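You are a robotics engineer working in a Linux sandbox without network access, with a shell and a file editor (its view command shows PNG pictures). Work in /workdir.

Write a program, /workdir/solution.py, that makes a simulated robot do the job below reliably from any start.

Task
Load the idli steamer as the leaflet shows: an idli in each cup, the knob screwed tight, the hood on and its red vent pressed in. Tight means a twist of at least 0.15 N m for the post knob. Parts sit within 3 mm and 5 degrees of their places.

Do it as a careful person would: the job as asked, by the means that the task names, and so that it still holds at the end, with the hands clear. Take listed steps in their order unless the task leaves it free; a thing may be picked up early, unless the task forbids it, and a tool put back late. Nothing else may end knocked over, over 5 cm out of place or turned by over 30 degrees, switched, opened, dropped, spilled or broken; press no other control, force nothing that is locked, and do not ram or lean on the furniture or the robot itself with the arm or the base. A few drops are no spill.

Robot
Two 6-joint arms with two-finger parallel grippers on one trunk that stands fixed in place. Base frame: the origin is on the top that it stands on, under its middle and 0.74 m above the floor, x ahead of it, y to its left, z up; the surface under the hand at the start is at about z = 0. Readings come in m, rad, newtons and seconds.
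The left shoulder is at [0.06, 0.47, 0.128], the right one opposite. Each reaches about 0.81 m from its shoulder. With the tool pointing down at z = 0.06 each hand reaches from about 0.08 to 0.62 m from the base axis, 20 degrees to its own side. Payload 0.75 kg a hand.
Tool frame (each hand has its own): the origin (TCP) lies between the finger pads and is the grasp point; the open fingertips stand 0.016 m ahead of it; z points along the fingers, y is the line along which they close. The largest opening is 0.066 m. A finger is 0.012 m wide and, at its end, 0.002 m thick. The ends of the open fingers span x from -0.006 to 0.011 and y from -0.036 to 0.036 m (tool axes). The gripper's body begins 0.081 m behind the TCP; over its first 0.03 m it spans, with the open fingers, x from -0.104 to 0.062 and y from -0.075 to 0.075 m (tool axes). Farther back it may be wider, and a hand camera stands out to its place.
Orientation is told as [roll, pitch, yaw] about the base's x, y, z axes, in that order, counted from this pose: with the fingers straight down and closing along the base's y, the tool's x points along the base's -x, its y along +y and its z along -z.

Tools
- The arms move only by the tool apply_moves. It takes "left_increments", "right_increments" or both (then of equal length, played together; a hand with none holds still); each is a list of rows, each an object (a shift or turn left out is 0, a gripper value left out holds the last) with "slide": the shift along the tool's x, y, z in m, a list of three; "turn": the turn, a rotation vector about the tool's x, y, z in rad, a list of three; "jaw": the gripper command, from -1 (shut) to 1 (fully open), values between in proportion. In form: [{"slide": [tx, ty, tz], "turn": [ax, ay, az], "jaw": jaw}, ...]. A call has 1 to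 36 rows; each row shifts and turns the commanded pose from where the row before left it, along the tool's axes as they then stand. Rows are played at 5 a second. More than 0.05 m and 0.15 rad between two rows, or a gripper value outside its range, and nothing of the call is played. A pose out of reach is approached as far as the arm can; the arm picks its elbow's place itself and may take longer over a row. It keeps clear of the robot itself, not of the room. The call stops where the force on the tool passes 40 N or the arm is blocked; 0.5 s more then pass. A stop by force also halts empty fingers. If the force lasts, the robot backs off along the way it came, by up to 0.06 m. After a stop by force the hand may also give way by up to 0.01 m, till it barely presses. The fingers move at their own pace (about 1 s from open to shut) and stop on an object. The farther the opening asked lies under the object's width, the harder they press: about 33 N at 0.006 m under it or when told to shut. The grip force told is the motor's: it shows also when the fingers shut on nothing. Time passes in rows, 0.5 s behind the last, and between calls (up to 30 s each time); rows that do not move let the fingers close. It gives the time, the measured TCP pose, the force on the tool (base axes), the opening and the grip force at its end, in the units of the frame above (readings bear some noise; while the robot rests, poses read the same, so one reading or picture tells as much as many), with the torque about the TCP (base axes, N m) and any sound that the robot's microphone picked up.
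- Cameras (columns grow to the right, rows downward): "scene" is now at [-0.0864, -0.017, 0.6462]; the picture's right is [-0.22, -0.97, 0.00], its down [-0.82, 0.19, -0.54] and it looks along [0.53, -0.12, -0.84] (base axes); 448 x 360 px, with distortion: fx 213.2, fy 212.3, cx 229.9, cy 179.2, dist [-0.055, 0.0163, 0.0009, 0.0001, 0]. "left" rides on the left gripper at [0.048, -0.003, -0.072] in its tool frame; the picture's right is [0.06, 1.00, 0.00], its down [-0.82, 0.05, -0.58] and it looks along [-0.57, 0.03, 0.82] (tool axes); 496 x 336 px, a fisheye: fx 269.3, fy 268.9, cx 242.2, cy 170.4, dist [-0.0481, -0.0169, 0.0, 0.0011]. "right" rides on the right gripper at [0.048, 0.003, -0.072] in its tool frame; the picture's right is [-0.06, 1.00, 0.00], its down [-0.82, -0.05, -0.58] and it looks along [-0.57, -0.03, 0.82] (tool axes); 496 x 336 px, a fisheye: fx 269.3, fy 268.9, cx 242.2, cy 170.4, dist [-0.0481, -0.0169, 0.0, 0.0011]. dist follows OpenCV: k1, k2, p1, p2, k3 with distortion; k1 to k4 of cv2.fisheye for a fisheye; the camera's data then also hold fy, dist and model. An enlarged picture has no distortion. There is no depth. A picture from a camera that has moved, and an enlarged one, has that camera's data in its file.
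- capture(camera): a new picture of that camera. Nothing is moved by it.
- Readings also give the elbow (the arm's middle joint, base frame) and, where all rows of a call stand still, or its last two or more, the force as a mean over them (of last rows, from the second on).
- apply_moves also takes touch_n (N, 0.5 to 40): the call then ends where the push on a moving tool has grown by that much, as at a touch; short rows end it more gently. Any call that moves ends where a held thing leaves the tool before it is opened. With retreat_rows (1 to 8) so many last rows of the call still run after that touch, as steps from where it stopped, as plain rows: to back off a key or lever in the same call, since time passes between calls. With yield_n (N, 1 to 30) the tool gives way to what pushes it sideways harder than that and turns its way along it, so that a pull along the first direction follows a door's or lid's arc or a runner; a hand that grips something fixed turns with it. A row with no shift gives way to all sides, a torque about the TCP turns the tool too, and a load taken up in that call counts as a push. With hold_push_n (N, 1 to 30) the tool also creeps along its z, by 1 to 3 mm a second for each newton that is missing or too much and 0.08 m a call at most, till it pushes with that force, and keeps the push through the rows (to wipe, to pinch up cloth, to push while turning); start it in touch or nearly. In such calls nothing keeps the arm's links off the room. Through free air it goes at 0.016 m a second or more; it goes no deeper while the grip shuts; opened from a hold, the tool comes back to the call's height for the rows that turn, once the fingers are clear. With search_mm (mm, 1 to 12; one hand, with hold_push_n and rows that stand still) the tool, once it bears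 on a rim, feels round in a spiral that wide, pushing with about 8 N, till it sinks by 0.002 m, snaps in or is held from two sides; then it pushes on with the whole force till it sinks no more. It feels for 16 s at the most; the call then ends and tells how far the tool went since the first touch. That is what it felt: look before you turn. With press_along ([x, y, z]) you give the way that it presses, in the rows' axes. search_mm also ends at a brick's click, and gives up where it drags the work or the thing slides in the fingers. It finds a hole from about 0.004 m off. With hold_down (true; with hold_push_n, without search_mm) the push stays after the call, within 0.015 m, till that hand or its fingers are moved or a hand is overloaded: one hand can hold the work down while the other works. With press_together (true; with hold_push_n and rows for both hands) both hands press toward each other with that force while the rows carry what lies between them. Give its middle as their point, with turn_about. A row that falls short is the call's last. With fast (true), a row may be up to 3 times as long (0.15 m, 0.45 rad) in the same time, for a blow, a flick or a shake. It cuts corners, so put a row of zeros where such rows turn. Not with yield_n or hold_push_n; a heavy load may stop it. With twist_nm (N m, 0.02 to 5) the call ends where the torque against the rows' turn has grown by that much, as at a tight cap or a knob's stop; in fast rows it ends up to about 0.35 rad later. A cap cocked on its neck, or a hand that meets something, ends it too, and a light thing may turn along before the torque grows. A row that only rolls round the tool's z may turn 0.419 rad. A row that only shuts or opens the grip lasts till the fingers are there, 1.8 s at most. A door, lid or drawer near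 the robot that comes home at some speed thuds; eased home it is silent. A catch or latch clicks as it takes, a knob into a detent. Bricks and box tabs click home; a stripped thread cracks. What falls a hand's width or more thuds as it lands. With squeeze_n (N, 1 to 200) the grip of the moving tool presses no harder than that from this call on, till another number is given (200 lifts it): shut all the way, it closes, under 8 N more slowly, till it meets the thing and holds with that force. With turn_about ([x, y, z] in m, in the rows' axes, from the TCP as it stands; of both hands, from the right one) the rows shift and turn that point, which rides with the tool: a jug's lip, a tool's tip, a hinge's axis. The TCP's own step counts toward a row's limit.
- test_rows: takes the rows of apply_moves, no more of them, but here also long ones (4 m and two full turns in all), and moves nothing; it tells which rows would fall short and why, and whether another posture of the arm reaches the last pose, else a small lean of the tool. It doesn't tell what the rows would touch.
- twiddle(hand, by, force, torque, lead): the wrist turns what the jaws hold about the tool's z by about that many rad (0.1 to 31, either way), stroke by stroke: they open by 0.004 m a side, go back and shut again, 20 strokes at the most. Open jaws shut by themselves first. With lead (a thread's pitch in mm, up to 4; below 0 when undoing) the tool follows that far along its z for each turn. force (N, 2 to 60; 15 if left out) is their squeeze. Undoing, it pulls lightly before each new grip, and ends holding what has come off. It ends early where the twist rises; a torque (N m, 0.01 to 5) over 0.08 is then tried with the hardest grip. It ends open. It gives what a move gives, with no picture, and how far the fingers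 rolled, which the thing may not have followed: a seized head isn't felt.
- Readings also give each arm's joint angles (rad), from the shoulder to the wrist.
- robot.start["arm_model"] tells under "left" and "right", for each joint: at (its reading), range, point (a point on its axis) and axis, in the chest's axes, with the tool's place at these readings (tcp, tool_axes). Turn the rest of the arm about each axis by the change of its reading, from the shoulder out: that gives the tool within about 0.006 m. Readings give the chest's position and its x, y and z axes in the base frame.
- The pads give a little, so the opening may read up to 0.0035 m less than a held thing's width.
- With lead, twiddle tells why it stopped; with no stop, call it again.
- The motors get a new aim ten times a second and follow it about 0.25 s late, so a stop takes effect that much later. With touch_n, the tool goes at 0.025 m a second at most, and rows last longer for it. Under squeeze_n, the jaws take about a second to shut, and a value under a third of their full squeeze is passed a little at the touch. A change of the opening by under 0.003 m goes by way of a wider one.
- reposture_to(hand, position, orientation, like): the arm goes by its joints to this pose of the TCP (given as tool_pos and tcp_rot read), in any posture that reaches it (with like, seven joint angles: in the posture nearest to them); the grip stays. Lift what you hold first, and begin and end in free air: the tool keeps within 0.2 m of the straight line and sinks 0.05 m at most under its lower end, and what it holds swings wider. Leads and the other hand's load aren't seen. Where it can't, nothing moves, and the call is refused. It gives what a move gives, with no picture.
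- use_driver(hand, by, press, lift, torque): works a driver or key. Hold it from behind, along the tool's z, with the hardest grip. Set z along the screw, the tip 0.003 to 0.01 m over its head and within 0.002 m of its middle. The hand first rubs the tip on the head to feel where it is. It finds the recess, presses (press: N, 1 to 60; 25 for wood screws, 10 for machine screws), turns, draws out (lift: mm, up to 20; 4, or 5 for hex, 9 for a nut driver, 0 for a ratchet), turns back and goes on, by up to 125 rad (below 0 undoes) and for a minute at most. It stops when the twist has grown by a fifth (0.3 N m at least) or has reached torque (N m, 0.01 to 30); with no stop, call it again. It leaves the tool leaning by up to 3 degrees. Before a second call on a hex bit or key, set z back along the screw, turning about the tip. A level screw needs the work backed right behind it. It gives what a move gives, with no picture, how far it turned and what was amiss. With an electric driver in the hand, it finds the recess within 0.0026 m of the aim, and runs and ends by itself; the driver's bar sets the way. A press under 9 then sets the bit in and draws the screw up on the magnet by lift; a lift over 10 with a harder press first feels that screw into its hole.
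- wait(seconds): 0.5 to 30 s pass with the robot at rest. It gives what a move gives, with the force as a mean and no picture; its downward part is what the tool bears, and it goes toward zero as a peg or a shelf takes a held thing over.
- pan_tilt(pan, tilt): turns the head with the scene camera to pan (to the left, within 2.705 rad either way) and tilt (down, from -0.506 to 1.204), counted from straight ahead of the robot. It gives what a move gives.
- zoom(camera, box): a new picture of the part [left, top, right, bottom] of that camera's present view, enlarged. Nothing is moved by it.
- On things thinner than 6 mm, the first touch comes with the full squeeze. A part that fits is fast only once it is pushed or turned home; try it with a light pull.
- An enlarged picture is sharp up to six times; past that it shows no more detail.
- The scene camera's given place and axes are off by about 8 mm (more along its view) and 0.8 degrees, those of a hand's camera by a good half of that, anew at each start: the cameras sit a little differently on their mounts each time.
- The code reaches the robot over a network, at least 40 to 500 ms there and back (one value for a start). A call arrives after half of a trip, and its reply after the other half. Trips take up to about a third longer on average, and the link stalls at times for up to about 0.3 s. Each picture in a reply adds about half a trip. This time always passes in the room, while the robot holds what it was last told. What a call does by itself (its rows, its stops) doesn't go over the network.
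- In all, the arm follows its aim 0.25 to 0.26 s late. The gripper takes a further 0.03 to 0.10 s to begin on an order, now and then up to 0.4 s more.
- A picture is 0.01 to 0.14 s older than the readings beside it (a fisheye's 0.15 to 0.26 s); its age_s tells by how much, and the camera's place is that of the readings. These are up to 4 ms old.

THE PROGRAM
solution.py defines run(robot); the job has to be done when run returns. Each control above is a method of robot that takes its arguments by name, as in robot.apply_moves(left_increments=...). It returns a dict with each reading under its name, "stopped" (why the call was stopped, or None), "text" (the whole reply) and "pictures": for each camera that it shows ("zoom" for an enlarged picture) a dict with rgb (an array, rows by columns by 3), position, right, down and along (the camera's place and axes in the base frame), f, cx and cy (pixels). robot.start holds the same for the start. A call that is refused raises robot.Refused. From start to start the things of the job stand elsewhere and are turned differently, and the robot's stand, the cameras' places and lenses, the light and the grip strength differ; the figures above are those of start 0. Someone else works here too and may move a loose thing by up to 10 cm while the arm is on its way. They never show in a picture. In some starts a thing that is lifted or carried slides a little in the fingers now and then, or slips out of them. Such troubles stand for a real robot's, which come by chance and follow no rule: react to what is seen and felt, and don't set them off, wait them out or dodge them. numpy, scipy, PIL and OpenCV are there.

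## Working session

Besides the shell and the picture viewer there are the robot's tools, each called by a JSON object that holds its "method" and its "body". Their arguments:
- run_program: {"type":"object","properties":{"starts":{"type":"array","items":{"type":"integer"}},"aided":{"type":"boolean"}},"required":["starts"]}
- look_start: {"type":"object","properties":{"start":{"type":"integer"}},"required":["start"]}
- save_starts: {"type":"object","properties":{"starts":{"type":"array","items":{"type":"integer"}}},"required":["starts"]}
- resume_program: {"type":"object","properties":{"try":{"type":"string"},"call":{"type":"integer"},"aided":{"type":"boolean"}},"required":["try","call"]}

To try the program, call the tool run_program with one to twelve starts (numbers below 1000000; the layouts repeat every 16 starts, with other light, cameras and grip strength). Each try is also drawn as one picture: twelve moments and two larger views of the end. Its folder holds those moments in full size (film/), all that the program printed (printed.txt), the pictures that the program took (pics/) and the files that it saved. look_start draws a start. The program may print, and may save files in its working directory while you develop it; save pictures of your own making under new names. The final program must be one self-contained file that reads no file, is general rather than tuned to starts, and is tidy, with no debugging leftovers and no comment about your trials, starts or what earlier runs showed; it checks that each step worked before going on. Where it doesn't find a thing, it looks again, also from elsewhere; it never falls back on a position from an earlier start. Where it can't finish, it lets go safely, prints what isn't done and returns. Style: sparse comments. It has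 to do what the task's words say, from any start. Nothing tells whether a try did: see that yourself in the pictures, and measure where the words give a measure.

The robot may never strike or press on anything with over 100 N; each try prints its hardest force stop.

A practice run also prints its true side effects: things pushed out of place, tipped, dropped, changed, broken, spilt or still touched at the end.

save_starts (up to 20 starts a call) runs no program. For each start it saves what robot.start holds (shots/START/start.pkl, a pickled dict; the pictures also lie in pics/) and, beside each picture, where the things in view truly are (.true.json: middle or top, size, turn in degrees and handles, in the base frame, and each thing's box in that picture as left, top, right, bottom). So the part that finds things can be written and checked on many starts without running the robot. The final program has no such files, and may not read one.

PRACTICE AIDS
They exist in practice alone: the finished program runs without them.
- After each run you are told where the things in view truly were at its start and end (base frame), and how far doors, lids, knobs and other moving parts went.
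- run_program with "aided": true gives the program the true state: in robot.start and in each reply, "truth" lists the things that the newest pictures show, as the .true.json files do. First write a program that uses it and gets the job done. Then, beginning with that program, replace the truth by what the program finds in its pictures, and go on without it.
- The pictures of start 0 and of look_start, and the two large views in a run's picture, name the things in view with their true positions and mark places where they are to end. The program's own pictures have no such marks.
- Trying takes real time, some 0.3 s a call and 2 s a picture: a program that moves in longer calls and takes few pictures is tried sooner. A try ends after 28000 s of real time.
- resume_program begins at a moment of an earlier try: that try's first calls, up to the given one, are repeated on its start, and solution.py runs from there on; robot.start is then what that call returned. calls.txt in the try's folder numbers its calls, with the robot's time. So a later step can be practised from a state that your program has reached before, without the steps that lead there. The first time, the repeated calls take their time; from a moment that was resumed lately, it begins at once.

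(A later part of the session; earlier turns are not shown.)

```bash
cd /workdir && cat dev/lg | head -20; wc runs/059_start301/dbg.txt; cut -c1-170 runs/059_start301/dbg.txt | grep -iv "fit\|look" | head -120
```

```text
#!/bin/bash
# lg run start pattern [lines]
awk -v p="$3" '$0~p{f=1} f' /workdir/runs/$1_start$2/dbg.txt | grep -v -E "f[0-9]*_look_at_load|> (release|bring|thread|inspect)|None [a-z]* joints allow[^|]*$" | cut -c1-${5:-170} | head -${4:-40}
  574 10099 57790 runs/059_start301/dbg.txt
   0.0  snapshot 0
   0.0  > calibrate
   5.8   go left at [300. 420. 300.] yaw -0 tilt -0 off [-1.5  2.6 -0.9]
   8.1   go right at [ 300. -470.  300.] yaw -0 tilt -0 off [ 0.4 -0.2 -0.7]
   8.1   > survey
   9.4      detect dish 1 of 1 [(array([ 373.3, -166. ]), np.float64(0.92))]
  15.1    go left at [432.4 215.2 135.5] yaw -34 tilt 20 off [-5.1 -4.4 -0.1]
  18.2    go left at [292.6 167.3 145.2] yaw -7 tilt -0 off [ 1.1  0.2 -0.6]
  23.6    go left at [297.2 240.3 119.3] yaw -87 tilt 35 off [-1.2 -1.9  0.1]
  28.7    go left at [219.7  50.1 119.3] yaw -34 tilt 35 off [-0.5 -1.9  4.4]
  33.4    go left at [286.   25.2 144.1] yaw -104 tilt 5 off [ 1.  -0.4  1.1]
  39.0    go left at [300. 420. 300.] yaw -0 tilt -0 off [ 0.   1.3 -0.7]
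  39.0   tour gain [80.3 82.  90.1] head [91.9 89.7 96.9]
  43.5    go right at [220.2 -35.6 119.3] yaw 35 tilt 35 off [ 0.1 -1.2 -1.6]
  47.0    go right at [274.3  97.3 119.3] yaw 69 tilt 35 off [-1.1  0.8 -1.2]
  50.3    go right at [285.  -19.4 142.1] yaw 100 tilt 10 off [-2.   2.2 -4.1]
  55.0    go right at [ 362.1 -229.9  125.5] yaw 85 tilt 30 off [0.1 0.4 5.3]
  59.2    go right at [ 351.7 -179.6  202.9] yaw 45 tilt -0 off [ 0.1 -1.4  2.2]
  63.1    go right at [ 324.6 -151.   178.1] yaw -15 tilt 10 off [ 0.3  1.2 -1.2]
  66.6    go right at [ 290.3 -191.6  112.5] yaw 20 tilt 40 off [ 0.7 -0.3  0.2]
  74.1    go right at [ 347.3 -153.5  202.9] yaw 155 tilt -15 off [-1.6  1.  -0.2]
  81.4    go right at [ 300. -470.  300.] yaw -0 tilt -0 off [-0.6  1.1  1.4]
  81.4   tour gain [76.5 74.5 81.1] head [91.9 89.7 96.9]
  81.4   > survey
  81.4      detect dish 1 of 1 [(array([ 368.4, -164.4]), np.float64(0.92))]
  81.4  snapshot 45
  81.4  > stack_mould
  81.4   > inspect
  87.2    go right at [ 361.9 -169.4  199.3] yaw 45 tilt -5 off [ 0.4  1.2 -0.5]
  87.2    f001_sight green share 0.95/0.93 n 292 at [ 366.8 -162.1    0.1] moved [-0.9  1.5  0.1] lean 0.2 turned 0.0
  87.2    f002_sight green share 0.95/0.93 n 292 at [ 366.8 -162.1    0.1] moved [-0.1 -0.1 -0. ] lean 0.2 turned 0.0
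  87.2     steamer [ 366.9 -162.     0.1] yaw 20.9 top askew [] true [([0.375, -0.16, 0.079], -90.0)] []
  87.2   > draw_steamer
  87.2   > find_post
  88.8    go right at [ 372.1 -156.7  188.9] yaw 45 tilt 5 off [-0.6  0.9 -4.5]
  93.6    go right at [ 360.2 -162.6  189. ] yaw 5 tilt 20 off [0.2 1.1 0.4]
  98.6    go right at [ 349.4 -179.5  183.5] yaw 45 tilt 40 off [-1.3 -0.8  0.1]
 103.5    go right at [ 366.3 -168.6  189. ] yaw 85 tilt 20 off [ 0.2 -0.3  1.7]
 103.5   > inspect
 108.4    go right at [ 361.1 -167.7  199.3] yaw 45 tilt -5 off [ 0.8 -0.3  0.6]
 108.4    f003_sight green share 0.97/0.96 n 297 at [ 366.1 -163.     0. ] moved [-0.8 -1.  -0.1] lean 0.3 turned 0.0
 108.4    f004_sight green share 0.98/0.96 n 297 at [ 366.1 -163.     0. ] moved [-0.1 -0.   0. ] lean 0.3 turned 0.0
 108.4     steamer [ 366.2 -162.9    0. ] yaw 29.3 top askew [] true [([0.375, -0.16, 0.079], -90.0)] []
 108.4   > take right mould[279.   7.   0.]  
 112.6    go right at [285.5 -45.  105.5] yaw 97 tilt 35 off [ 0.9 -0.5 -0.6]
 112.6    f005_sight orange share 0.98/0.98 n 190 at [276.5   8.3   0.2] moved [1.6 3.  0.2] lean 0.2 turned 0.7
 128.0   go right at [ 366.2 -165.   207.6] yaw 98 tilt 35 off [-2.2  0.5  6.5]
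 128.0   > thread right [ 366.2 -162.9   19.8]   
 135.3    aim off [-0.3 -0.  -0.3] [-0.3 -0.3 -0.3] F [-1.3 -0.6 -1.7] w 27.3
 138.4    lower to 144.6 off [-0.2  0.1  0.9] [ 0.1  0.  -0.2] F [0.  0.8 1.1] w 27.3
 143.2   lower to 17.8 off [0.8 0.5 2.6] [ 0.3 -0.  -0.5] F [ 1.3 -1.5  3.1] w 27.3
 146.9   f057_sight orange share 0.98/0.97 n 170 at [ 366.3 -162.6   20.7] moved [0.1 0.3 0.9] lean 0.3 turned -0.4
 146.9  snapshot 81
 146.9  > fill_cup
 146.9   > draw_steamer
 146.9   > take right idli[ 507. -345.    0.]  
 153.3    go right at [ 491.7 -349.6   74.2] yaw 17 tilt 15 off [-0.3  0.   3.4]
 153.3    f058_sight white share 0.01/0.00 n 87 at [ 507.4 -345.1    0. ] moved [ 0.4 -0.4  0. ] lean 0.0 turned -0.0
 153.3    f059_sight white share 0.12/0.01 n 86 at [ 511.6 -343.4   -0. ] moved [-2.4  1.4 -0. ] lean 0.0 turned 0.0
 153.3    f060_sight white share 0.06/0.02 n 86 at [ 508.5 -338.3   -0. ] moved [-0.7 -0.2 -0. ] lean 0.0 turned 0.0
 153.3    f061_sight white share 0.03/0.01 n 87 at [ 499.3 -341.9   -0. ] moved [-2.  -1.2 -0. ] lean 0.0 turned 0.0
 153.3    f062_sight white share 0.02/0.01 n 86 at [ 504.4 -350.2    0.1] moved [ 3.  -1.3  0.1] lean 0.0 turned 0.0
 153.3    f063_sight white share 0.03/0.01 n 88 at [ 507.2 -350.8   -0.1] moved [-2.   0.6 -0.1] lean 0.0 turned 0.0
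 153.3    !! TROUBLE the idli is not where it was
 153.3  snapshot 83
 153.3  > recover
 156.0   > survey
 159.4    go right at [ 300. -470.  300.] yaw -0 tilt -0 off [-2.  -1.2 -0.3]
 159.4      detect dish 1 of 1 [(array([ 368.9, -164.5]), np.float64(0.94))]
 159.4   > search_mould
 159.4    > inspect
 165.3     go right at [ 363.3 -165.6  199.6] yaw 45 tilt -5 off [ 0.4  1.8 -1.3]
 165.3     f064_sight orange share 0.99/0.98 n 238 at [ 367.  -160.7   20.6] moved [ 0.7  2.  -0.1] lean 0.2 turned 0.1
 165.3     f065_sight green share 0.83/0.83 n 230 at [ 366.7 -161.3   -0.3] moved [-0.4 -0.8 -1.1] lean 0.2 turned -0.0
 165.3      steamer [ 366.8 -161.3   -0.3] yaw 29.3 top askew [-0.4] true [([0.375, -0.16, 0.079], -90.0)] [(-1.0, 0)]
 165.3    f066_search_mould white share 0.22/0.07 n 50 at [297.3 -82.9  27.2] moved [-1.2  6.2  0.7] lean 0.2 turned -0.0
 165.3  snapshot 94
 165.3  > fill_cup
 165.3   > draw_steamer
 165.3   > stand_up idli[ 493. -256.    0.]
 168.8     go right at [ 501.4 -251.5   74.5] yaw 26 tilt -0 off [ 0.3 -0.3 -0.3]
 174.2     go right at [ 507.  -307.    63.6] yaw 105 tilt 50 off [-0.2 -0.1 -0.4]
 174.2     f067_upturned white share 0.52/0.49 n 69 at [ 489.7 -248.1   22.3] moved [0.1 4.  0.8] lean 177.0 turned 3.3
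 174.2     f068_upturned white share 0.60/0.54 n 67 at [ 490.9 -251.2   23.1] moved [ 1.2 -3.1  0.8] lean 176.5 turned -0.3
 174.2    toppled False lean 1 az -123 at [ 492.5 -254.1   15.3] [([0.501, -0.25, 0.011], 0)]
 174.2   > take right idli[ 493. -254.    1.]  
 179.5    go right at [ 488.7 -265.6   76.1] yaw 74 tilt 11 off [ 1.1 -1.7  0.1]
 179.5    f069_sight white share 1.00/1.00 n 87 at [ 491.3 -254.4    1.1] moved [ 0.8 -0.1  0. ] lean 0.4 turned -0.0
 198.6   go right at [ 394.6 -119.    84.8] yaw -166 tilt 11 off [0.1 0.7 5.4]
 198.6   f072_sight orange share 0.95/0.95 n 82 at [ 367.4 -161.7   21. ] moved [ 0.7 -0.4  1.5] lean 0.4 turned -0.2
 201.2   aim off [-0.2 -0.1 -0.6] [-0.2  0.1  0.3] F [ 3.9  2.6 -0.1] w 51.4
 204.8   f074_sight orange share 0.98/0.98 n 139 at [ 367.7 -161.6   21.4] moved [0.3 0.1 0.4] lean 0.6 turned 0.1
 204.8   f075_sight white share 0.98/0.98 n 88 at [ 389.7 -125.4   23.6] moved [-0.3 -0.5 -0.1] lean 0.6 turned -0.0
 204.8  snapshot 118
 204.8  > fill_cup
 204.8   > draw_steamer
 204.8   > take right idli[ 303. -332.    0.]  
 215.4    go right at [ 326.  -319.8   70.5] yaw 29 tilt -25 off [-1.6  0.9  3.2]
 215.4    f076_sight white share 0.96/0.96 n 79 at [ 298.8 -328.1    3.4] moved [ 0.5 -0.7  3.4] lean 1.3 turned -0.0
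 229.4   go right at [ 396.4 -205.1   84.2] yaw -9 tilt -26 off [-0.3 -2.   1. ]
 229.4   f079_sight orange share 0.94/0.93 n 142 at [ 367.4 -162.1   20.7] moved [-0.3 -0.6 -0.7] lean 0.4 turned 0.1
 236.0   aim off [ 0.7 -0.1 -0.2] [-0.3 -0.6  0.3] F [-2.8 -1.4 -1.3] w 51.6
 239.3   f081_sight orange share 0.92/0.92 n 145 at [ 367.2 -163.    21.1] moved [-0.2 -0.9  0.3] lean 0.6 turned 0.3
 239.3   f082_sight white share 1.00/1.00 n 79 at [ 388.6 -200.6   22. ] moved [ 0.5 -0.1 -1.6] lean 0.3 turned -0.0
 239.3  snapshot 141
 239.3  > fill_cup
 239.3   > draw_steamer
 239.3   > take right idli[ 501. -194.    0.]  
 244.1    go right at [ 480.8 -200.9   72.6] yaw 19 tilt 20 off [-1.6 -0.  -4.1]
 244.1    f083_sight white share 0.78/0.78 n 87 at [ 501.2 -192.     0.6] moved [-2.3 -0.8  0.6] lean 3.2 turned -0.0
 244.1    f084_sight white share 0.79/0.79 n 87 at [ 501.2 -192.     0.6] moved [0.4 1.9 0.6] lean 3.2 turned 0.0
 244.1    f085_sight white share 0.79/0.79 n 87 at [ 501.2 -192.     0.6] moved [-6.6  1.9  0.6] lean 3.2 turned -0.0
 244.1    f086_sight white share 0.79/0.79 n 87 at [ 501.2 -192.     0.6] moved [-1.8 -4.7  0.6] lean 3.2 turned 0.0
 244.1    f087_sight white share 0.88/0.88 n 86 at [ 499.4 -192.7    1.7] moved [ 4.3 -2.9  1.7] lean 0.0 turned -0.0
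 257.8   go right at [ 315.4 -165.8   86.3] yaw 52 tilt 20 off [ 0.3 -1.1  6.9]
 257.8   f090_sight orange share 0.90/0.90 n 39 at [ 367.  -163.1   21. ] moved [-0.2 -0.1 -0. ] lean 0.5 turned 0.1
 263.9   aim off [-0.5 -0.5 -0.5] [ 0.1  0.5 -0.4] F [-1.  -1.4 -0.1] w 51.8
 267.2   f092_sight orange share 0.89/0.89 n 108 at [ 367.  -163.9   20.7] moved [ 0.1 -0.7 -0.3] lean 0.2 turned -0.4
 267.2   f093_sight white share 0.90/0.90 n 87 at [ 323.5 -163.6   23.4] moved [-0.6 -0.6  0.1] lean 1.0 turned -0.0
 267.2  snapshot 162
```

```bash
cd /workdir && cat src/p7_work.py src/p8_steps.py
```

```text
# ------------------------------------------------------- taking and putting

YAWS = rad(np.arange(0, 360, 7.5))
THIRDS = THIRD * np.arange(3)
SQUEEZE = {CAKE: 10, MOULD: 200, KNOB: 200, VENT: 200, HOOD: 200}
HOVER = {CAKE: .05, MOULD: .085, KNOB: .05, VENT: .05, HOOD: .06}
SPIRAL = np.vstack([np.zeros(3), .002 * circle(6), .004 * circle(10)])
SLIDES = [EYE, shift(0, 0, .006), shift(0, 0, -.006), shift(.006), shift(-.006), shift(0, 0, .012)]
SWINGS = list(turn('y', np.outer([.15, .3, .45, .6, .8], [1, -1]).ravel()))
HUB_TILTS, HOOD_TILTS = np.arange(35, 56, 5), np.arange(40, 61, 5)
CLEARING = np.array([.25, -.08, 0])


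def up(height, T):
    return shift(0, 0, height) @ T


def back(T, way):
    return T @ shift(0, 0, -way)


def opening(kind, spare):
    return min(kind.width + spare, OPEN)


def grasps(kind, tilts):
    """Tool poses in the part's own frame, by tilt and yaw."""
    return back(shift(*kind.middle) @ hand(YAWS, rad(tilts)[:, None]), kind.depth)


def cheapest(kind, tilts, cost):
    return grasps(kind, tilts)[np.unravel_index(cost.argmin(), cost.shape)]


def resting(kind, angle):
    """The pose of a part that lies tipped by angle, with its middle over the origin."""
    T = turn('y', angle) @ shift(*-kind.middle)
    return up(-put(T, kind.hull)[:, 2].min(), T)


def passes(G, way, rise):
    """The poses that a hand goes through at G: drawn back along the fingers, there, and lifted."""
    return np.stack([back(G, way), back(G, way / 2), G, up(rise / 2, G), up(rise, G)], -3)


def best_of(fits):
    """The first fit that is good enough, else the best, where the first has a start."""
    tried = []
    for fit in fits:
        if fit.strength > .85:
            return fit
        tried.append(fit)
    return max(tried, key=lambda fit: fit.strength + .07 * (fit is tried[0]))


class Hands(World):

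    def screens(self, thing):
        """What may hide the thing from a hand's camera."""
        near = [t for t in self.things if t is not thing and not t.missing and norm(t.place - thing.place) < .2]
        return [(t.kind.shape, t.T) for t in near]

    def sight(self, arm, thing, doubt, cam=None):
        """The pose of a thing as the hand's camera sees it, sought within doubt of its known place; or None."""
        kind = thing.kind
        cam = cam or arm.picture(None if kind is DISH else thing.hull(doubt))
        tip = .03 if kind is CAKE or thing.aboard and kind is not DISH else .005
        prior = (.008, .008, .002 if thing.aboard or kind is CAKE else .0012, tip, tip, .1 if kind is MOULD else .001)

        def guesses():
            if doubt < .01 or thing.aboard or lean(thing.T) > .3:
                yield thing.T
            for _, place in seek(cam, kind, thing.place, doubt, 3) if doubt >= .01 else ():
                guess = shift(*place - thing.place) @ thing.T
                if kind is MOULD and norm(place - thing.place) > .015:
                    guess = squared(guess, mould_pose(cam, place))
                yield guess
            if doubt >= .01 and not thing.aboard:
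                yield from shift(*np.vstack([np.zeros(3), .007 * circle(5)]).T) @ thing.T

        def fitted(T):
            shape, reaches = POST if kind is DISH else kind.shape, narrowing(cam, put(T, kind.middle), min(doubt, .006))
            return Fit([cam], shape, T, reaches, prior, self.screens(thing), shift(*kind.middle))

        fit = best_of(map(fitted, guesses()))
        if kind is CAKE and .5 < fit.strength < .85:        # it may lean on something
            fit = best_of([fit, fitted(fit.T)])
        # Nothing lies under the table.
        ray, sunk = put(fit.T, kind.middle) - cam.pose[:3, 3], -.002 - put(fit.T, kind.hull)[:, 2].min()
        return shift(*ray * max(sunk, 0) / min(ray[2], -.02)) @ fit.T if fit.good else None

    def look(self, arm, thing, doubt=.025, cam=None):
        """Brings a thing's pose up to date; the whole steamer goes with any part that sits on it."""
        T = self.sight(arm, thing, doubt, cam)
        if T is not None and thing.home:
            self.move_steamer(thing, T)
        elif T is not None:
            thing.T = T
        return T is not None

    def pick_cost(self, arm, thing, tilts, gone=(), extra=()):
        kind = thing.kind
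        poses = thing.T @ grasps(kind, tilts)
        cost = self.space(thing, *gone, extra=extra).cost(arm, passes(poses, HOVER[kind], .03), opening(kind, .013))
        for pose in thing.failed:
            cost += 3 * ramp(norm((poses - pose)[..., :3, :3].reshape(*cost.shape, 9)), 1.2, 0)
        return cost

    def put_cost(self, arm, thing, target, tilts, rise):
        """By tilt and grasp yaw, for the best of the turns that the part may be given at target."""
        kind = thing.kind
        cost = self.space(thing).cost(arm, passes(target @ grasps(kind, tilts), .03, rise), opening(kind, .008))
        if kind is MOULD and target[2, 3] > .01:
            return np.tile(cost.reshape(len(tilts), 3, -1).min(1), 3)
        return cost.min(1, keepdims=True)

    def distrust(self, thing):
        """The thing has to be found anew."""
        thing.missing, thing.aboard = not thing.home, thing.home
        self.phantoms.append(thing.place)

    def grasp(self, arm, thing, tilts, later):
        """Shuts the fingers on the thing with the best grasp, given what each would cost later on."""
        kind = thing.kind
        for _ in range(3):
            cost, before = self.pick_cost(arm, thing, tilts) + later, thing.place
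            if not np.isfinite(cost).any():
                self.distrust(thing)
                raise Trouble('there is no room to grasp the ' + kind.name)
            grasp = cheapest(kind, tilts, cost)
            thing.failed.append(thing.T @ grasp)
            self.go(arm, back(thing.T @ grasp, HOVER[kind]))
            if not self.look(arm, thing):
                self.distrust(thing)
                raise Trouble('the %s is not where it was' % kind.name)
            if norm(thing.place - before) < .01:
                break
            thing.failed.pop()
        goal = thing.T @ grasp
        arm.jaws(opening(kind, .013))
        arm.slide(back(goal, .012))
        arm.slide(goal, speed=.04, free=False)
        if not arm.settle(goal, [0, 0, kind.depth], (.001, .001, .025)) and norm((arm.tool() - goal)[:3, 3]) > .003:
            arm.slide(back(goal, .04), free=False)
            raise Trouble('the fingers did not get round the ' + kind.name)
        arm.jaws(0, squeeze_n=SQUEEZE[kind])
        arm.load, arm.grip = thing, inv(arm.tool()) @ thing.T
        arm.grip[1, 3] -= put(arm.grip, kind.middle)[1]
        self.check_grip(arm)

    def take(self, arm, thing, tilts, later):
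        self.grasp(arm, thing, tilts, later)
        thing.aboard = thing.fallen = False
        arm.slide(up(.025, arm.tool()))
        self.look_at_load(arm)
        thing.failed = []

    def check_grip(self, arm):
        thing = arm.load
        thing.T = arm.tool() @ arm.grip
        if abs(arm.width + .001 - thing.kind.width) > .005:
            arm.load, thing.missing, thing.aboard = None, not thing.home, thing.home
            raise Trouble('the %s is not in the fingers' % thing.kind.name)

    def look_at_load(self, arm):
        """Measures how the load lies in the fingers; returns how far it has slid."""
        self.check_grip(arm)
        thing, kind = arm.load, arm.load.kind
        cam, before = arm.picture(thing.hull(.012)), thing.hull()
        prior = (.002 if kind is KNOB else .004, .0007, .004, .015, .04 if kind in (CAKE, KNOB) else .1, .015)

        def fitted(T, doubt):
            return Fit([cam], kind.shape, T, narrowing(cam, put(T, kind.middle), doubt), prior, pivot=inv(T) @ pads)

        pads = arm.tool() @ shift(0, 0, kind.depth)
        fit = fitted(thing.T, .002)
        for slips, enough in ((SLIDES, .85), (SWINGS[:2 if kind is CAKE else None], .6 if kind in SMALL else .85)):
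            if fit.strength < enough:
                others = (fitted(pads @ slip @ inv(pads) @ thing.T, .006) for slip in slips)
                fit = best_of(itertools.chain([fit], others))
        if norm(put(fit.T, kind.hull) - put(thing.T, kind.hull)).max() > .003:
            fit = fitted(fit.T, .003)
        if fit.strength < .45:
            if thing.fallen:        # it is only being put aside
                return 0.
            thing.fallen = True
            raise Trouble('the %s lies badly in the fingers' % kind.name)
        thing.T, arm.grip = fit.T, inv(arm.tool()) @ fit.T
        return norm(thing.hull() - before).max()

    def room(self, arm, target, rise, turns=YAWS):
        """The cost of putting the load at target, for each of the turns about target's axis."""
        poses = target @ turn('z', turns) @ inv(arm.grip)
        return self.space().cost(arm, passes(poses, .03, rise), opening(arm.load.kind, .008))

    def bring(self, arm, target, rise, turns=YAWS):
        """Carries the load to rise above target; returns the best of the turns."""
        cost = self.room(arm, target, rise, turns)
        if not np.isfinite(cost).any():
            raise Trouble('no room to put the %s down' % arm.load.kind.name)
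        turned = turn('z', turns[cost.argmin()])
        self.go(arm, up(rise, target @ turned @ inv(arm.grip)))
        if self.look_at_load(arm) > .004 and not np.isfinite(self.room(arm, target @ turned, rise, np.zeros(1))).all():
            raise Trouble('the %s has slid too far in the fingers' % arm.load.kind.name)
        return turned

    def aim(self, arm, T, slack):
        """Moves the load to T, closely."""
        for _ in range(3):
            arm.slide(T @ inv(arm.grip), speed=.05)
            arm.settle(T @ inv(arm.grip), arm.grip[:3, 3], slack)
            if self.look_at_load(arm) < .0012:
                break

    def lower(self, arm, T, speed=.04):
        """Moves the load toward T, in touch with something; returns how far it stays above."""
        arm.slide(T @ inv(arm.grip), speed=speed, free=False)
        self.check_grip(arm)
        return arm.load.place[2] - T[2, 3]

    def release(self, arm, way=.03):
        thing, arm.load = arm.load, None
        arm.jaws(opening(thing.kind, .008))
        arm.slide(back(arm.tool(), way))

    def set_down(self, arm, spot):
        thing = arm.load
        spot = spot @ self.bring(arm, spot, .03)
        self.lower(arm, up(-.002, spot))
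        self.release(arm)
        thing.T = shift(*put(thing.T, thing.kind.middle)[:2]) @ turn('z', heading(thing.T))

    def spots(self, thing):
        """Free places on the table, the handiest first."""
        radius = thing.kind.columns[0, 2] + .028
        places = self.bare[self.bare[:, 2] > radius] * [1, 1, 0]
        places = places[self.vacant(places, radius, thing) & (places[:, 0] > .1)]
        return shift(*places[np.argsort(norm(places - CLEARING))].T)

    def relay(self, thing, tilts, gone=(), extra=()):
        """Moves a thing to where the right hand can grasp it with one of the tilts, if there is such a place."""
        anyhow = np.arange(-30, 61, 10)
        for arm in sorted(self.arms, key=lambda arm: norm(thing.place - arm.foot[:3, 3]) + .1 * (arm is self.left)):
            pick = self.pick_cost(arm, thing, anyhow)
            for spot in self.spots(thing)[:120 * (pick.min() < 12):3]:
                if self.pick_cost(self.right, Thing(thing.kind, spot), tilts, [thing, *gone], extra).min() < 1.5:
                    later = self.put_cost(arm, thing, spot, anyhow, .03)
                    if later.min() < 1.5 and (pick + later).min() < 14:
                        self.park(self.left if arm is self.right else self.right)
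                        self.take(arm, thing, anyhow, later)
                        self.set_down(arm, spot)
                        self.park(self.left)
                        return
        for hood in self.all(HOOD, aboard=False) if thing.kind in SMALL else ():        # it may hem the thing in
            hemmed, freed = (self.pick_cost(self.right, thing, anyhow, without).min() for without in ([], [hood]))
            if hemmed > 12 > freed:
                self.relay(hood, HOOD_TILTS)

    def toppled(self, thing):
        """Looks from close by how a part lies that may have fallen, and whether it is there at all."""
        arm, kind = self.right, thing.kind
        ways = (0, 0), (50, 20), (-50, 20), (0, 35)
        if not any(self.view(arm, thing.place + [0, 0, .012], *way, .14) for way in ways):
            return False
        cam = arm.picture(thing.hull(.03))
        tips, play = (rad([25, 55]), .1) if kind is CAKE else (rad([50, 90]), .01)
        rests = [EYE] + [resting(kind, np.pi)] * (kind is not CAKE)
        rests += [turn('z', yaw) @ resting(kind, tip) for yaw in YAWS[::4] for tip in tips]
        fits = [self.lying(cam, thing, kind.shape, T, play)
                for _, place in seek(cam, kind, thing.place * [1, 1, 0], .03) for T in shift(*place) @ rests]
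        fits = [fit for fit in fits if fit.good or kind is not CAKE]
        if not fits:
            self.distrust(thing)
            return False
        thing.T = max((fit.T for fit in fits), key=lambda T: sharpness(cam, kind.shape, T) + .3 * (lean(T) < .3))
        return lean(thing.T) > .3 or kind is CAKE and self.upturned(thing)

    def lying(self, cam, thing, shape, T, play):
        """The fit of a part that lies on the table about as T tells."""
        return Fit([cam], shape, T, narrowing(cam, T[:3, 3], .006), (.008, .008, .003, play, play, .3),
                   self.screens(thing), inv(T) @ shift(*put(T, thing.kind.middle)))

    def upturned(self, idli):
        """Whether an idli has its flat side up, which shows only from low down."""
        arm, tilts, level = self.right, np.array([50, 55]), shift(*idli.place[:2], .003)
        cost = self.pick_cost(arm, Thing(CAKE, level), tilts)
        if cost.min() < 2:
            idli.fallen = False
            self.go(arm, back(level @ cheapest(CAKE, tilts, cost), .06))
            cam = arm.picture(idli.hull(.025))
            for _, place in seek(cam, CAKE, idli.place * [1, 1, 0], .03):
                fit = self.lying(cam, idli, FLAT_SIDE, shift(*place) @ resting(CAKE, np.pi), .05)
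                if self.lying(cam, idli, FLAT_SIDE, fit.T, .05).strength > .85:
                    idli.T = shift(*idli.place[:2], .002) @ resting(CAKE, np.pi)
        return lean(idli.T) > .3

    def stand_up(self, thing):
        """Brings a toppled part upright by quarter turns; an idli tips over the rest of the way itself."""
        arm, kind = self.right, thing.kind
        tilts, halfway = np.arange(-135, 136, 10), resting(kind, np.pi / 2)
        if kind is CAKE:
            tilts, halfway = np.r_[-40:41:10, 140], up(.004, resting(kind, rad(77)))
        for _ in range(5):
            thing.fallen = self.toppled(thing)
            if not thing.fallen:
                return
            pick, options = self.pick_cost(arm, thing, tilts), []
< truncated lines 309-463 >
...(places - hood.place) + .015 * vacant).argmax()] - dish.place)
        self.nudge(dish, .152, up(.005, EYE), up(.005, way), way)
        self.survey()

    def stack_mould(self):
        arm, dish, tilts = self.right, self.one(DISH), HUB_TILTS
        if self.tiers:
            self.survey()
        else:
            self.inspect()
            self.draw_steamer()
            self.find_post()
        self.make_room()
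        height = (COLLAR + HUB * len(self.tiers)) * MM
        top = STUD_TOP * MM - height
        mould = min(self.find(MOULD), key=lambda t: norm(t.place - SHOULDER['right']))
        later = self.put_cost(arm, mould, up(height, dish.T), tilts, top + .015)
        far = norm(mould.place - SHOULDER['right']) > .735
        if far or not (self.pick_cost(arm, mould, tilts) + later).min() < later.min() + 3:
            self.relay(mould, tilts)
        self.inspect()
        self.take(arm, mould, tilts, later)
        seat = up(height, dish.T)
        seat = seat @ self.bring(arm, seat, top + .015, THIRDS)
        self.check_steamer()
        seat = self.thread(arm, seat, top, .012, (.0006, .001, .012))
        if self.lower(arm, up(-.002, seat)) > .005 and self.lower(arm, up(-.012, seat)) > .015:
            self.lower(arm, up(top + .01, seat))
            raise Trouble('the mould does not go down the post')
        self.move_steamer(dish, up(-height, seat))
        mould.T, mould.aboard, mould.home = seat, True, True
        self.tiers.append(mould)
        self.release(arm, .06)
        self.look(arm, mould, .007)

    def cups(self):
        return [upright(self.tiers[-1].T @ shift(*(cup + [0, 0, CUP_FLOOR]) * MM)) for cup in CUPS]

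    def fill_cup(self):
        arm, mould, tilts = self.right, self.tiers[-1], np.arange(-25, 26, 5)
        self.draw_steamer()
        loose = self.find(CAKE)
        plans = {i: self.put_cost(arm, loose[0], cup, tilts, .035) for i, cup in enumerate(self.cups())
                 if all(norm(t.place - cup[:3, 3]) > .02 for t in self.seated(CAKE))}
        order = sorted(plans, key=lambda i: -min(plans[i].min(), 50) + 99 * np.isinf(plans[i].min()))
        later = plans[order[0]]
        if not np.isfinite(later).any():
            raise Trouble('there is no room at the cups')
        # Those that the growing stack will hem in go first.
        costs = [(self.pick_cost(arm, t, tilts) + later).min()
                 - min(self.pick_cost(arm, t, tilts[::2], extra=self.full_stack()).min(), 8) for t in loose]
        idli = loose[np.argmin(costs)]
        if not np.isfinite(min(costs)):
            self.relay(idli, tilts[[later.argmin()]])
        self.take(arm, idli, tilts, later)

        def cup(index, off):
            """Where the idli is let go: with the fingertips over the cup's rim, off farther from the post."""
            T = self.cups()[index]
            tips = put(T @ inv(arm.grip), np.vstack(finger_points(arm.width)))[:, 2].min()
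            outward = unit((T[:3, 3] - mould.place) * [1, 1, 0])
            return up(max(.002, mould.place[2] + CUP_RIM * MM + .002 - tips), shift(*off * outward) @ T)

        def price(way):
            return self.room(arm, cup(*way), .035).min() - 400 * way[1] + 40 * order.index(way[0])

        index, off = min(itertools.product(order, (.006, .003, 0)), key=price)
        turned = self.bring(arm, cup(index, off), .035)
        cam = arm.picture(mould.hull(.007))
        if not self.look(arm, mould, .007, cam):
            self.check_steamer()
        cam.cover(idli.hull())
        rgb, seen = cam.read(cam.project(put(self.cups()[index], grid([0, 0, .008], .016, .004))))
        if seen.sum() > 8 and tint(rgb, 'white')[seen].mean() > .7:
            raise Trouble('the cup is taken')
        arm.slide(up(.006, cup(index, .7 * off)) @ turned @ inv(arm.grip))
        self.aim(arm, cup(index, .0005) @ turned, (.0008, .001, .04))
        idli.T, idli.aboard = self.cups()[index], True
        self.release(arm, .04)
        cam = arm.picture()
        self.look(arm, mould, .004, cam)
        self.check_cup(idli, cam, .004)

    def check_cup(self, idli, cam, slack):
        T = self.sight(self.right, idli, .006, cam)
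        idli.home = T is None or norm(put(T, CAKE.middle)[:2] - put(idli.T, CAKE.middle)[:2]) < slack
        if not idli.home:
            idli.T = T
            raise Trouble('an idli does not sit in its cup')
        rgb, seen = cam.read(cam.project(put(idli.T, circle(12) * .012 + CAKE.middle)))
        if T is None and (tint(rgb, 'orange') * seen).mean() > .8:
            idli.home, idli.aboard, idli.missing = False, False, True
            raise Trouble('a cup is empty')

    def askew(self):
        return abs(wrap(heading(self.tiers[-1].T) - heading(self.one(DISH).T), THIRD)) > ASKEW

    def square_mould(self):
        """Turns the top mould back by its hub, unless it is the dish that has turned."""
        mould = self.tiers[-1]
        if len(self.tiers) < 3:
            self.find_post()
        if self.askew():
            self.nudge(mould, .0375, squared(mould.T, self.one(DISH).T) @ inv(mould.T))

    def check_tier(self):
        """Looks at the full mould from above; the first look is the strictest, so that a doubtful idli is put anew."""
        cam = self.inspect()
        while self.askew() and self.squarings < 4:
            self.squarings += 1
            self.square_mould()
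            cam = self.inspect()
        self.look(self.right, self.tiers[-1], .004, cam)
        slack, self.rechecks = .0023 + .0006 * self.rechecks, self.rechecks + 1
        for idli in self.on_top():
            if idli.home:
                idli.T = min(self.cups(), key=lambda cup: norm(cup[:3, 3] - idli.place))
                self.check_cup(idli, cam, slack)
        self.checked, self.rechecks = len(self.tiers), 0

    def set_knob(self):
        arm, knob, tilts = self.right, self.find(KNOB)[0], np.zeros(1)
        if knob.aboard:
            return
        dish = self.one(DISH)
        later = self.put_cost(arm, knob, up(STUD_TOP * MM, dish.T), tilts, .035)
        if not (self.pick_cost(arm, knob, tilts) + later).min() < 12:
            self.relay(knob, tilts)
        self.take(arm, knob, tilts, later)
        turned = self.bring(arm, up(STUD_TOP * MM, dish.T), .035)
        if not self.look(arm, self.tiers[-1], .007):
            self.check_steamer()
        seat = up(STUD_TOP * MM, dish.T) @ turned
        self.aim(arm, up(.003, seat), (.0005, .001, .012))
        self.lower(arm, up(-.004, seat), speed=.015)
        knob.aboard = True

    def stroke(self, arm):
        """Turns the knob till the wrist's end, bearing down so that the dish stays; False where the twist rose."""
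        level = arm.tool()[2, 3]
        while arm.q[5] < ROLL_LIMIT - .1 and arm.tool()[2, 3] > level - .0035:      # the fingers may slide down
            arm.press(min(13, .42 * arm.squeeze))
            if not arm.roll(min(ROLL_LIMIT - arm.q[5], 1.85), .06, twist_nm=.13):
                return False
        return True

    def tighten(self, arm):
        """Turns on in small steps; returns the twist that was reached."""
        arm.press(10)
        level, felt = arm.tool()[2, 3], [0, 0, 0]
        while len(felt) < 25 and np.mean(felt[-3:]) < TIGHT and arm.tool()[2, 3] > level - .003 and arm.roll(.03, .04):
            felt.append(arm.reply['right_moment'][2])
        return np.mean(felt[-3:])

    def regrip(self, arm, knob):
        if arm.load:
            arm.press(0)
            arm.load = None
            arm.jaws(.054)
        else:
            cost = self.pick_cost(arm, knob, np.zeros(1))[0]
            above = up(.05, upright(knob.T) @ grasps(KNOB, np.zeros(1))[0, cost.argmin()])
            self.go(arm, above)
            arm.jaws(.054)
            if self.look(arm, knob, .012):
                arm.slide(shift(*put(knob.T, KNOB.middle) - put(above, [0, 0, KNOB.depth])) @ above)
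        arm.roll(-ROLL_LIMIT - arm.q[5], .4)
        knob.T = upright(knob.T)
        T = self.sight(arm, knob, .005)
        if T is None:
            knob.aboard, knob.missing = False, True
            raise Trouble('the knob is not to be seen on the post')
        dish = self.one(DISH)
        self.move_steamer(dish, shift(*(T - dish.T)[:2, 3]) @ dish.T)
        knob.T = upright(T)
        pads = shift(*put(T, KNOB.middle)) @ hand(heading(arm.tool() @ DOWN), 0)
        goal = pads @ shift(-.001, 0, -KNOB.depth - .001)
        arm.settle(goal, [0, 0, KNOB.depth], (.001, .0015, .025))
        arm.jaws(0, squeeze_n=SQUEEZE[KNOB])
        arm.load, arm.grip = knob, inv(arm.tool()) @ knob.T
        self.check_grip(arm)

    def screw_knob(self):
        arm, knob, dish = self.right, self.one(KNOB), self.one(DISH)
        snug, felt = not arm.load, 0
        for strokes in range(18):
            if strokes or snug:
                self.regrip(arm, knob)
            height = knob.place[2] - dish.place[2]
            if snug:
                felt = self.tighten(arm)
            snug = felt > TIGHT / 2 if snug else not self.stroke(arm)
            self.check_grip(arm)
            knob.T[2, 3] = max(knob.T[2, 3], dish.place[2] + height - .002)
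            if felt >= TIGHT:
                break
        arm.press(0)
        self.release(arm, .04)
        knob.T = up(height, dish.T)
        if felt < TIGHT or height > KNOB_SEAT + .004:
            raise Trouble('the knob does not come tight on the mould')
        knob.T, knob.home = up(KNOB_SEAT, dish.T), True

    def put_hood(self):
        arm, dish, tilts, rise = self.right, self.one(DISH), HOOD_TILTS, .175
        self.survey()
        self.make_room()
        hood = self.find(HOOD)[0]
        later = self.put_cost(arm, hood, up(LEDGE * MM, dish.T), tilts, rise)
        if not hood.aboard:
            if not (self.pick_cost(arm, hood, tilts) + later).min() < later.min() + 8:
                self.relay(hood, tilts)
            self.inspect()
        self.take(arm, hood, tilts, later)
        seat = up(LEDGE * MM, dish.T)
        seat = seat @ self.bring(arm, seat, rise)
        self.check_steamer()
        self.aim(arm, up(.03, seat), (.001, .002, .01))
        seat = self.thread(arm, seat, .009, .01, (.0006, .001, .01))
        hood.aboard = True
        self.release(arm, .06)
        self.look(arm, hood, .007)
        off = put(hood.T, HOOD.middle) - put(seat, HOOD.middle)
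        if norm(off[:2]) > .004 or off[2] > .003:
            raise Trouble('the hood does not sit in the dish')
        hood.T, hood.home = shift(*off) @ seat, True

    def press_vent(self):
        arm, vent, hood, tilts = self.right, self.find(VENT)[0], self.one(HOOD), np.arange(0, 31, 10)
        later = self.put_cost(arm, vent, up(HOOD_TOP, hood.T), tilts, .03)
        if not (self.pick_cost(arm, vent, tilts) + later).min() < 12:
            self.relay(vent, tilts)
        self.take(arm, vent, tilts, later)
        turned = self.bring(arm, up(HOOD_TOP, hood.T), .03)
        if not self.look(arm, hood, .007):
            self.check_steamer()
        arm.heard = []
        seat = self.thread(arm, up(VENT_SEAT, hood.T) @ turned, HOOD_TOP - VENT_SEAT, .0075, (.0005, .001, .015))
        vent.T, vent.aboard = up(.0015, seat), True
        self.release(arm, .04)
        if not self.look(arm, vent, .005) or norm(vent.place - put(hood.T, [0, 0, VENT_SEAT])) > .006:
            raise Trouble('the vent is not in the hood')
        self.push(arm, put(vent.T, [0, 0, VENT.rings[-1, 1]]))
        if arm.heard[-1:] != ['snap']:
            raise Trouble('the vent did not snap in')
        vent.home = True

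    def push(self, arm, point):
        """Presses down on the point with the shut fingertips till something snaps."""
        tips = np.array([[-.002, 0, .016], [.008, 0, .016]])
        T = arm.tool()
        corners = put(T, tips)
        T = shift(*point - [*corners.mean(0)[:2], corners[:, 2].min()]) @ T
        arm.jaws(0, squeeze_n=SQUEEZE[CAKE])
        arm.slide(up(.012, T))
        arm.slide(up(.001, T), speed=.03, free=False)
        for force in (10, 16, 22, 28):
            if 'snap' not in arm.heard:
                arm.press(force)
        arm.press(0)
        arm.slide(up(.04, arm.tool()))

    def put_aside(self, arm):
        """Leaves the load on the steamer if it is there, else sets it on the table, upright if that can be done."""
        self.check_grip(arm)
        thing = arm.load
        if thing.aboard:
            arm.press(0)
            return self.release(arm, .04)
        held = shift(*-put(thing.T, thing.kind.middle)[:2], -thing.hull()[:, 2].min()) @ thing.T
        for pose, height in itertools.product((EYE, held), (0, .004, .008, .016)):
            for spot in self.spots(thing)[:150:5] @ up(height, pose):
                if self.room(arm, spot, .03).min() < 4 + 500 * height:
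                    thing.fallen |= pose is held
                    return self.set_down(arm, spot)
        raise Trouble('there is no free place for the ' + thing.kind.name)

    def recover(self):
        for arm in self.arms:
            any(self.attempt(self.put_aside, arm) for _ in range(3) if arm.load)
            if arm.load:        # the last resort: down where it is, till it touches
                arm.load.missing = True
                arm.slide(up(-arm.load.hull()[:, 2].min(), arm.tool()), free=False, touch_n=10)
                self.release(arm)
            arm.jaws(OPEN)
        if self.calibrated:
            self.survey()
        if self.checked < len(self.tiers):
            self.search_mould()

    def remaining(self):
        """The steps that are still to be done, in their order."""
        tiers, idlis, knob = len(self.tiers), len(self.seated(CAKE)), self.one(KNOB)
        steps = [] if self.calibrated else [self.calibrate]
        for tier in range(1, 4):
            steps += [self.stack_mould] * (tiers < tier) + [self.fill_cup] * min(3, 3 * tier - idlis)
            steps += [self.check_tier] * (self.checked < tier)
        steps += [self.set_knob] * (not (knob and knob.aboard))
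        last = {KNOB: self.screw_knob, HOOD: self.put_hood, VENT: self.press_vent}
        return steps + [action for kind, action in last.items() if not self.seated(kind)]

    def attempt(self, action, *arguments):
        try:
            action(*arguments)
        except Exception as trouble:
            print('%s: %s' % (action.__name__.replace('_', ' '), trouble))
            return False
        return True


def run(robot):
    job = Job(robot)
    fewest, failures = np.inf, 0
    while job.remaining() and failures < TRIES:
        if len(job.remaining()) < fewest:
            fewest, failures = len(job.remaining()), 0
        if not job.attempt(job.remaining()[0]):
            failures += 1
            any(job.attempt(job.recover) for _ in range(4))
    for arm in job.arms:
        job.attempt(job.park, arm)
    if job.remaining():
        print('Not done:', ', '.join(action.__name__.replace('_', ' ') for action in job.remaining()))
```

```bash
cd /workdir && grep -E "steamer \[|> nudge|> stroke|> tighten|> screw|> put_hood|> press_vent|> stack|TROUBLE" runs/059_start301/dbg.txt | cut -c1-150; grep -n "def draw_steamer" -A22 src/p8_steps.py; head -8 runs/059_start305/dbg.txt | cut -c1-150
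```

```text
  81.4  > stack_mould
  87.2     steamer [ 366.9 -162.     0.1] yaw 20.9 top askew [] true [([0.375, -0.16, 0.079], -90.0)] []
 108.4     steamer [ 366.2 -162.9    0. ] yaw 29.3 top askew [] true [([0.375, -0.16, 0.079], -90.0)] []
 153.3    !! TROUBLE the idli is not where it was
 165.3      steamer [ 366.8 -161.3   -0.3] yaw 29.3 top askew [-0.4] true [([0.375, -0.16, 0.079], -90.0)] [(-1.0, 0)]
 270.2     steamer [ 367.2 -164.     1. ] yaw 29.3 top askew [-0.3] true [([0.375, -0.16, 0.079], -90.0)] [(0.0, 0)]
 270.2  > stack_mould
 280.1     steamer [ 367.3 -162.3    0.2] yaw 29.3 top askew [-0.2] true [([0.375, -0.16, 0.079], -90.0)] [(0.0, 0)]
 408.9     steamer [ 367.7 -162.1    0.6] yaw 29.3 top askew [-0.3] true [([0.375, -0.159, 0.079], -90.0)] [(-1.0, 0), (0.0, 0)]
 408.9  > stack_mould
 447.3     steamer [ 367.2 -161.4   -0.1] yaw 29.3 top askew [-0.2] true [([0.375, -0.159, 0.079], -90.0)] [(-1.0, 0), (0.0, 0)]
 573.7     steamer [ 365.5 -161.8    0.4] yaw 29.3 top askew [1.6] true [([0.373, -0.159, 0.079], -89.0)] [(0.0, 0), (0.0, 0), (0.0, 0)]
 600.6  > screw_knob
 864.5  > put_hood
 876.6     steamer [ 354.9 -171.4   -0.1] yaw 29.3 top askew [-0.8] true [([0.363, -0.169, 0.079], -90.0)] [(-1.0, 0), (-1.0, 0), (-1.0, 0)]
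 908.2  > press_vent
137:    def draw_steamer(self):
138-        """Carries the steamer a little way off by its post if the hood leaves the hand no room at the cups."""
139-        dish, hood = self.one(DISH), self.one(HOOD)
140-        if not hood or len(self.tiers) > 2 or norm(hood.place - dish.place) > .195:
141-            return
142-        self.inspect()
143-        places = dish.place + .03 * circle(24)
144-        vacant = self.vacant(places, .092, *[t for t in self.things if t.aboard])
145-        way = shift(*places[(norm(places - hood.place) + .015 * vacant).argmax()] - dish.place)
146-        self.nudge(dish, .152, up(.005, EYE), up(.005, way), way)
147-        self.survey()
148-
149-    def stack_mould(self):
150-        arm, dish, tilts = self.right, self.one(DISH), HUB_TILTS
151-        if self.tiers:
152-            self.survey()
153-        else:
154-            self.inspect()
155-            self.draw_steamer()
156-            self.find_post()
157-        self.make_room()
158-        height = (COLLAR + HUB * len(self.tiers)) * MM
159-        top = STUD_TOP * MM - height
   0.0  snapshot 0
   0.0  > calibrate
  10.3   go left at [300. 420. 300.] yaw -0 tilt -0 off [-0.1  1.9 -0.6]
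  12.6   go right at [ 300. -470.  300.] yaw -0 tilt -0 off [ 0.3  0.6 -0.8]
  12.6   > survey
  13.9      detect dish 1 of 1 [(array([ 375.4, -151.4]), np.float64(0.88))]
  22.3    go left at [426.6 228.1 135.5] yaw -33 tilt 20 off [-4.4 -4.8  0.4]
  26.0    go left at [292.8 178.4 145.2] yaw -6 tilt -0 off [ 1.6  0.2 -1.6]
```

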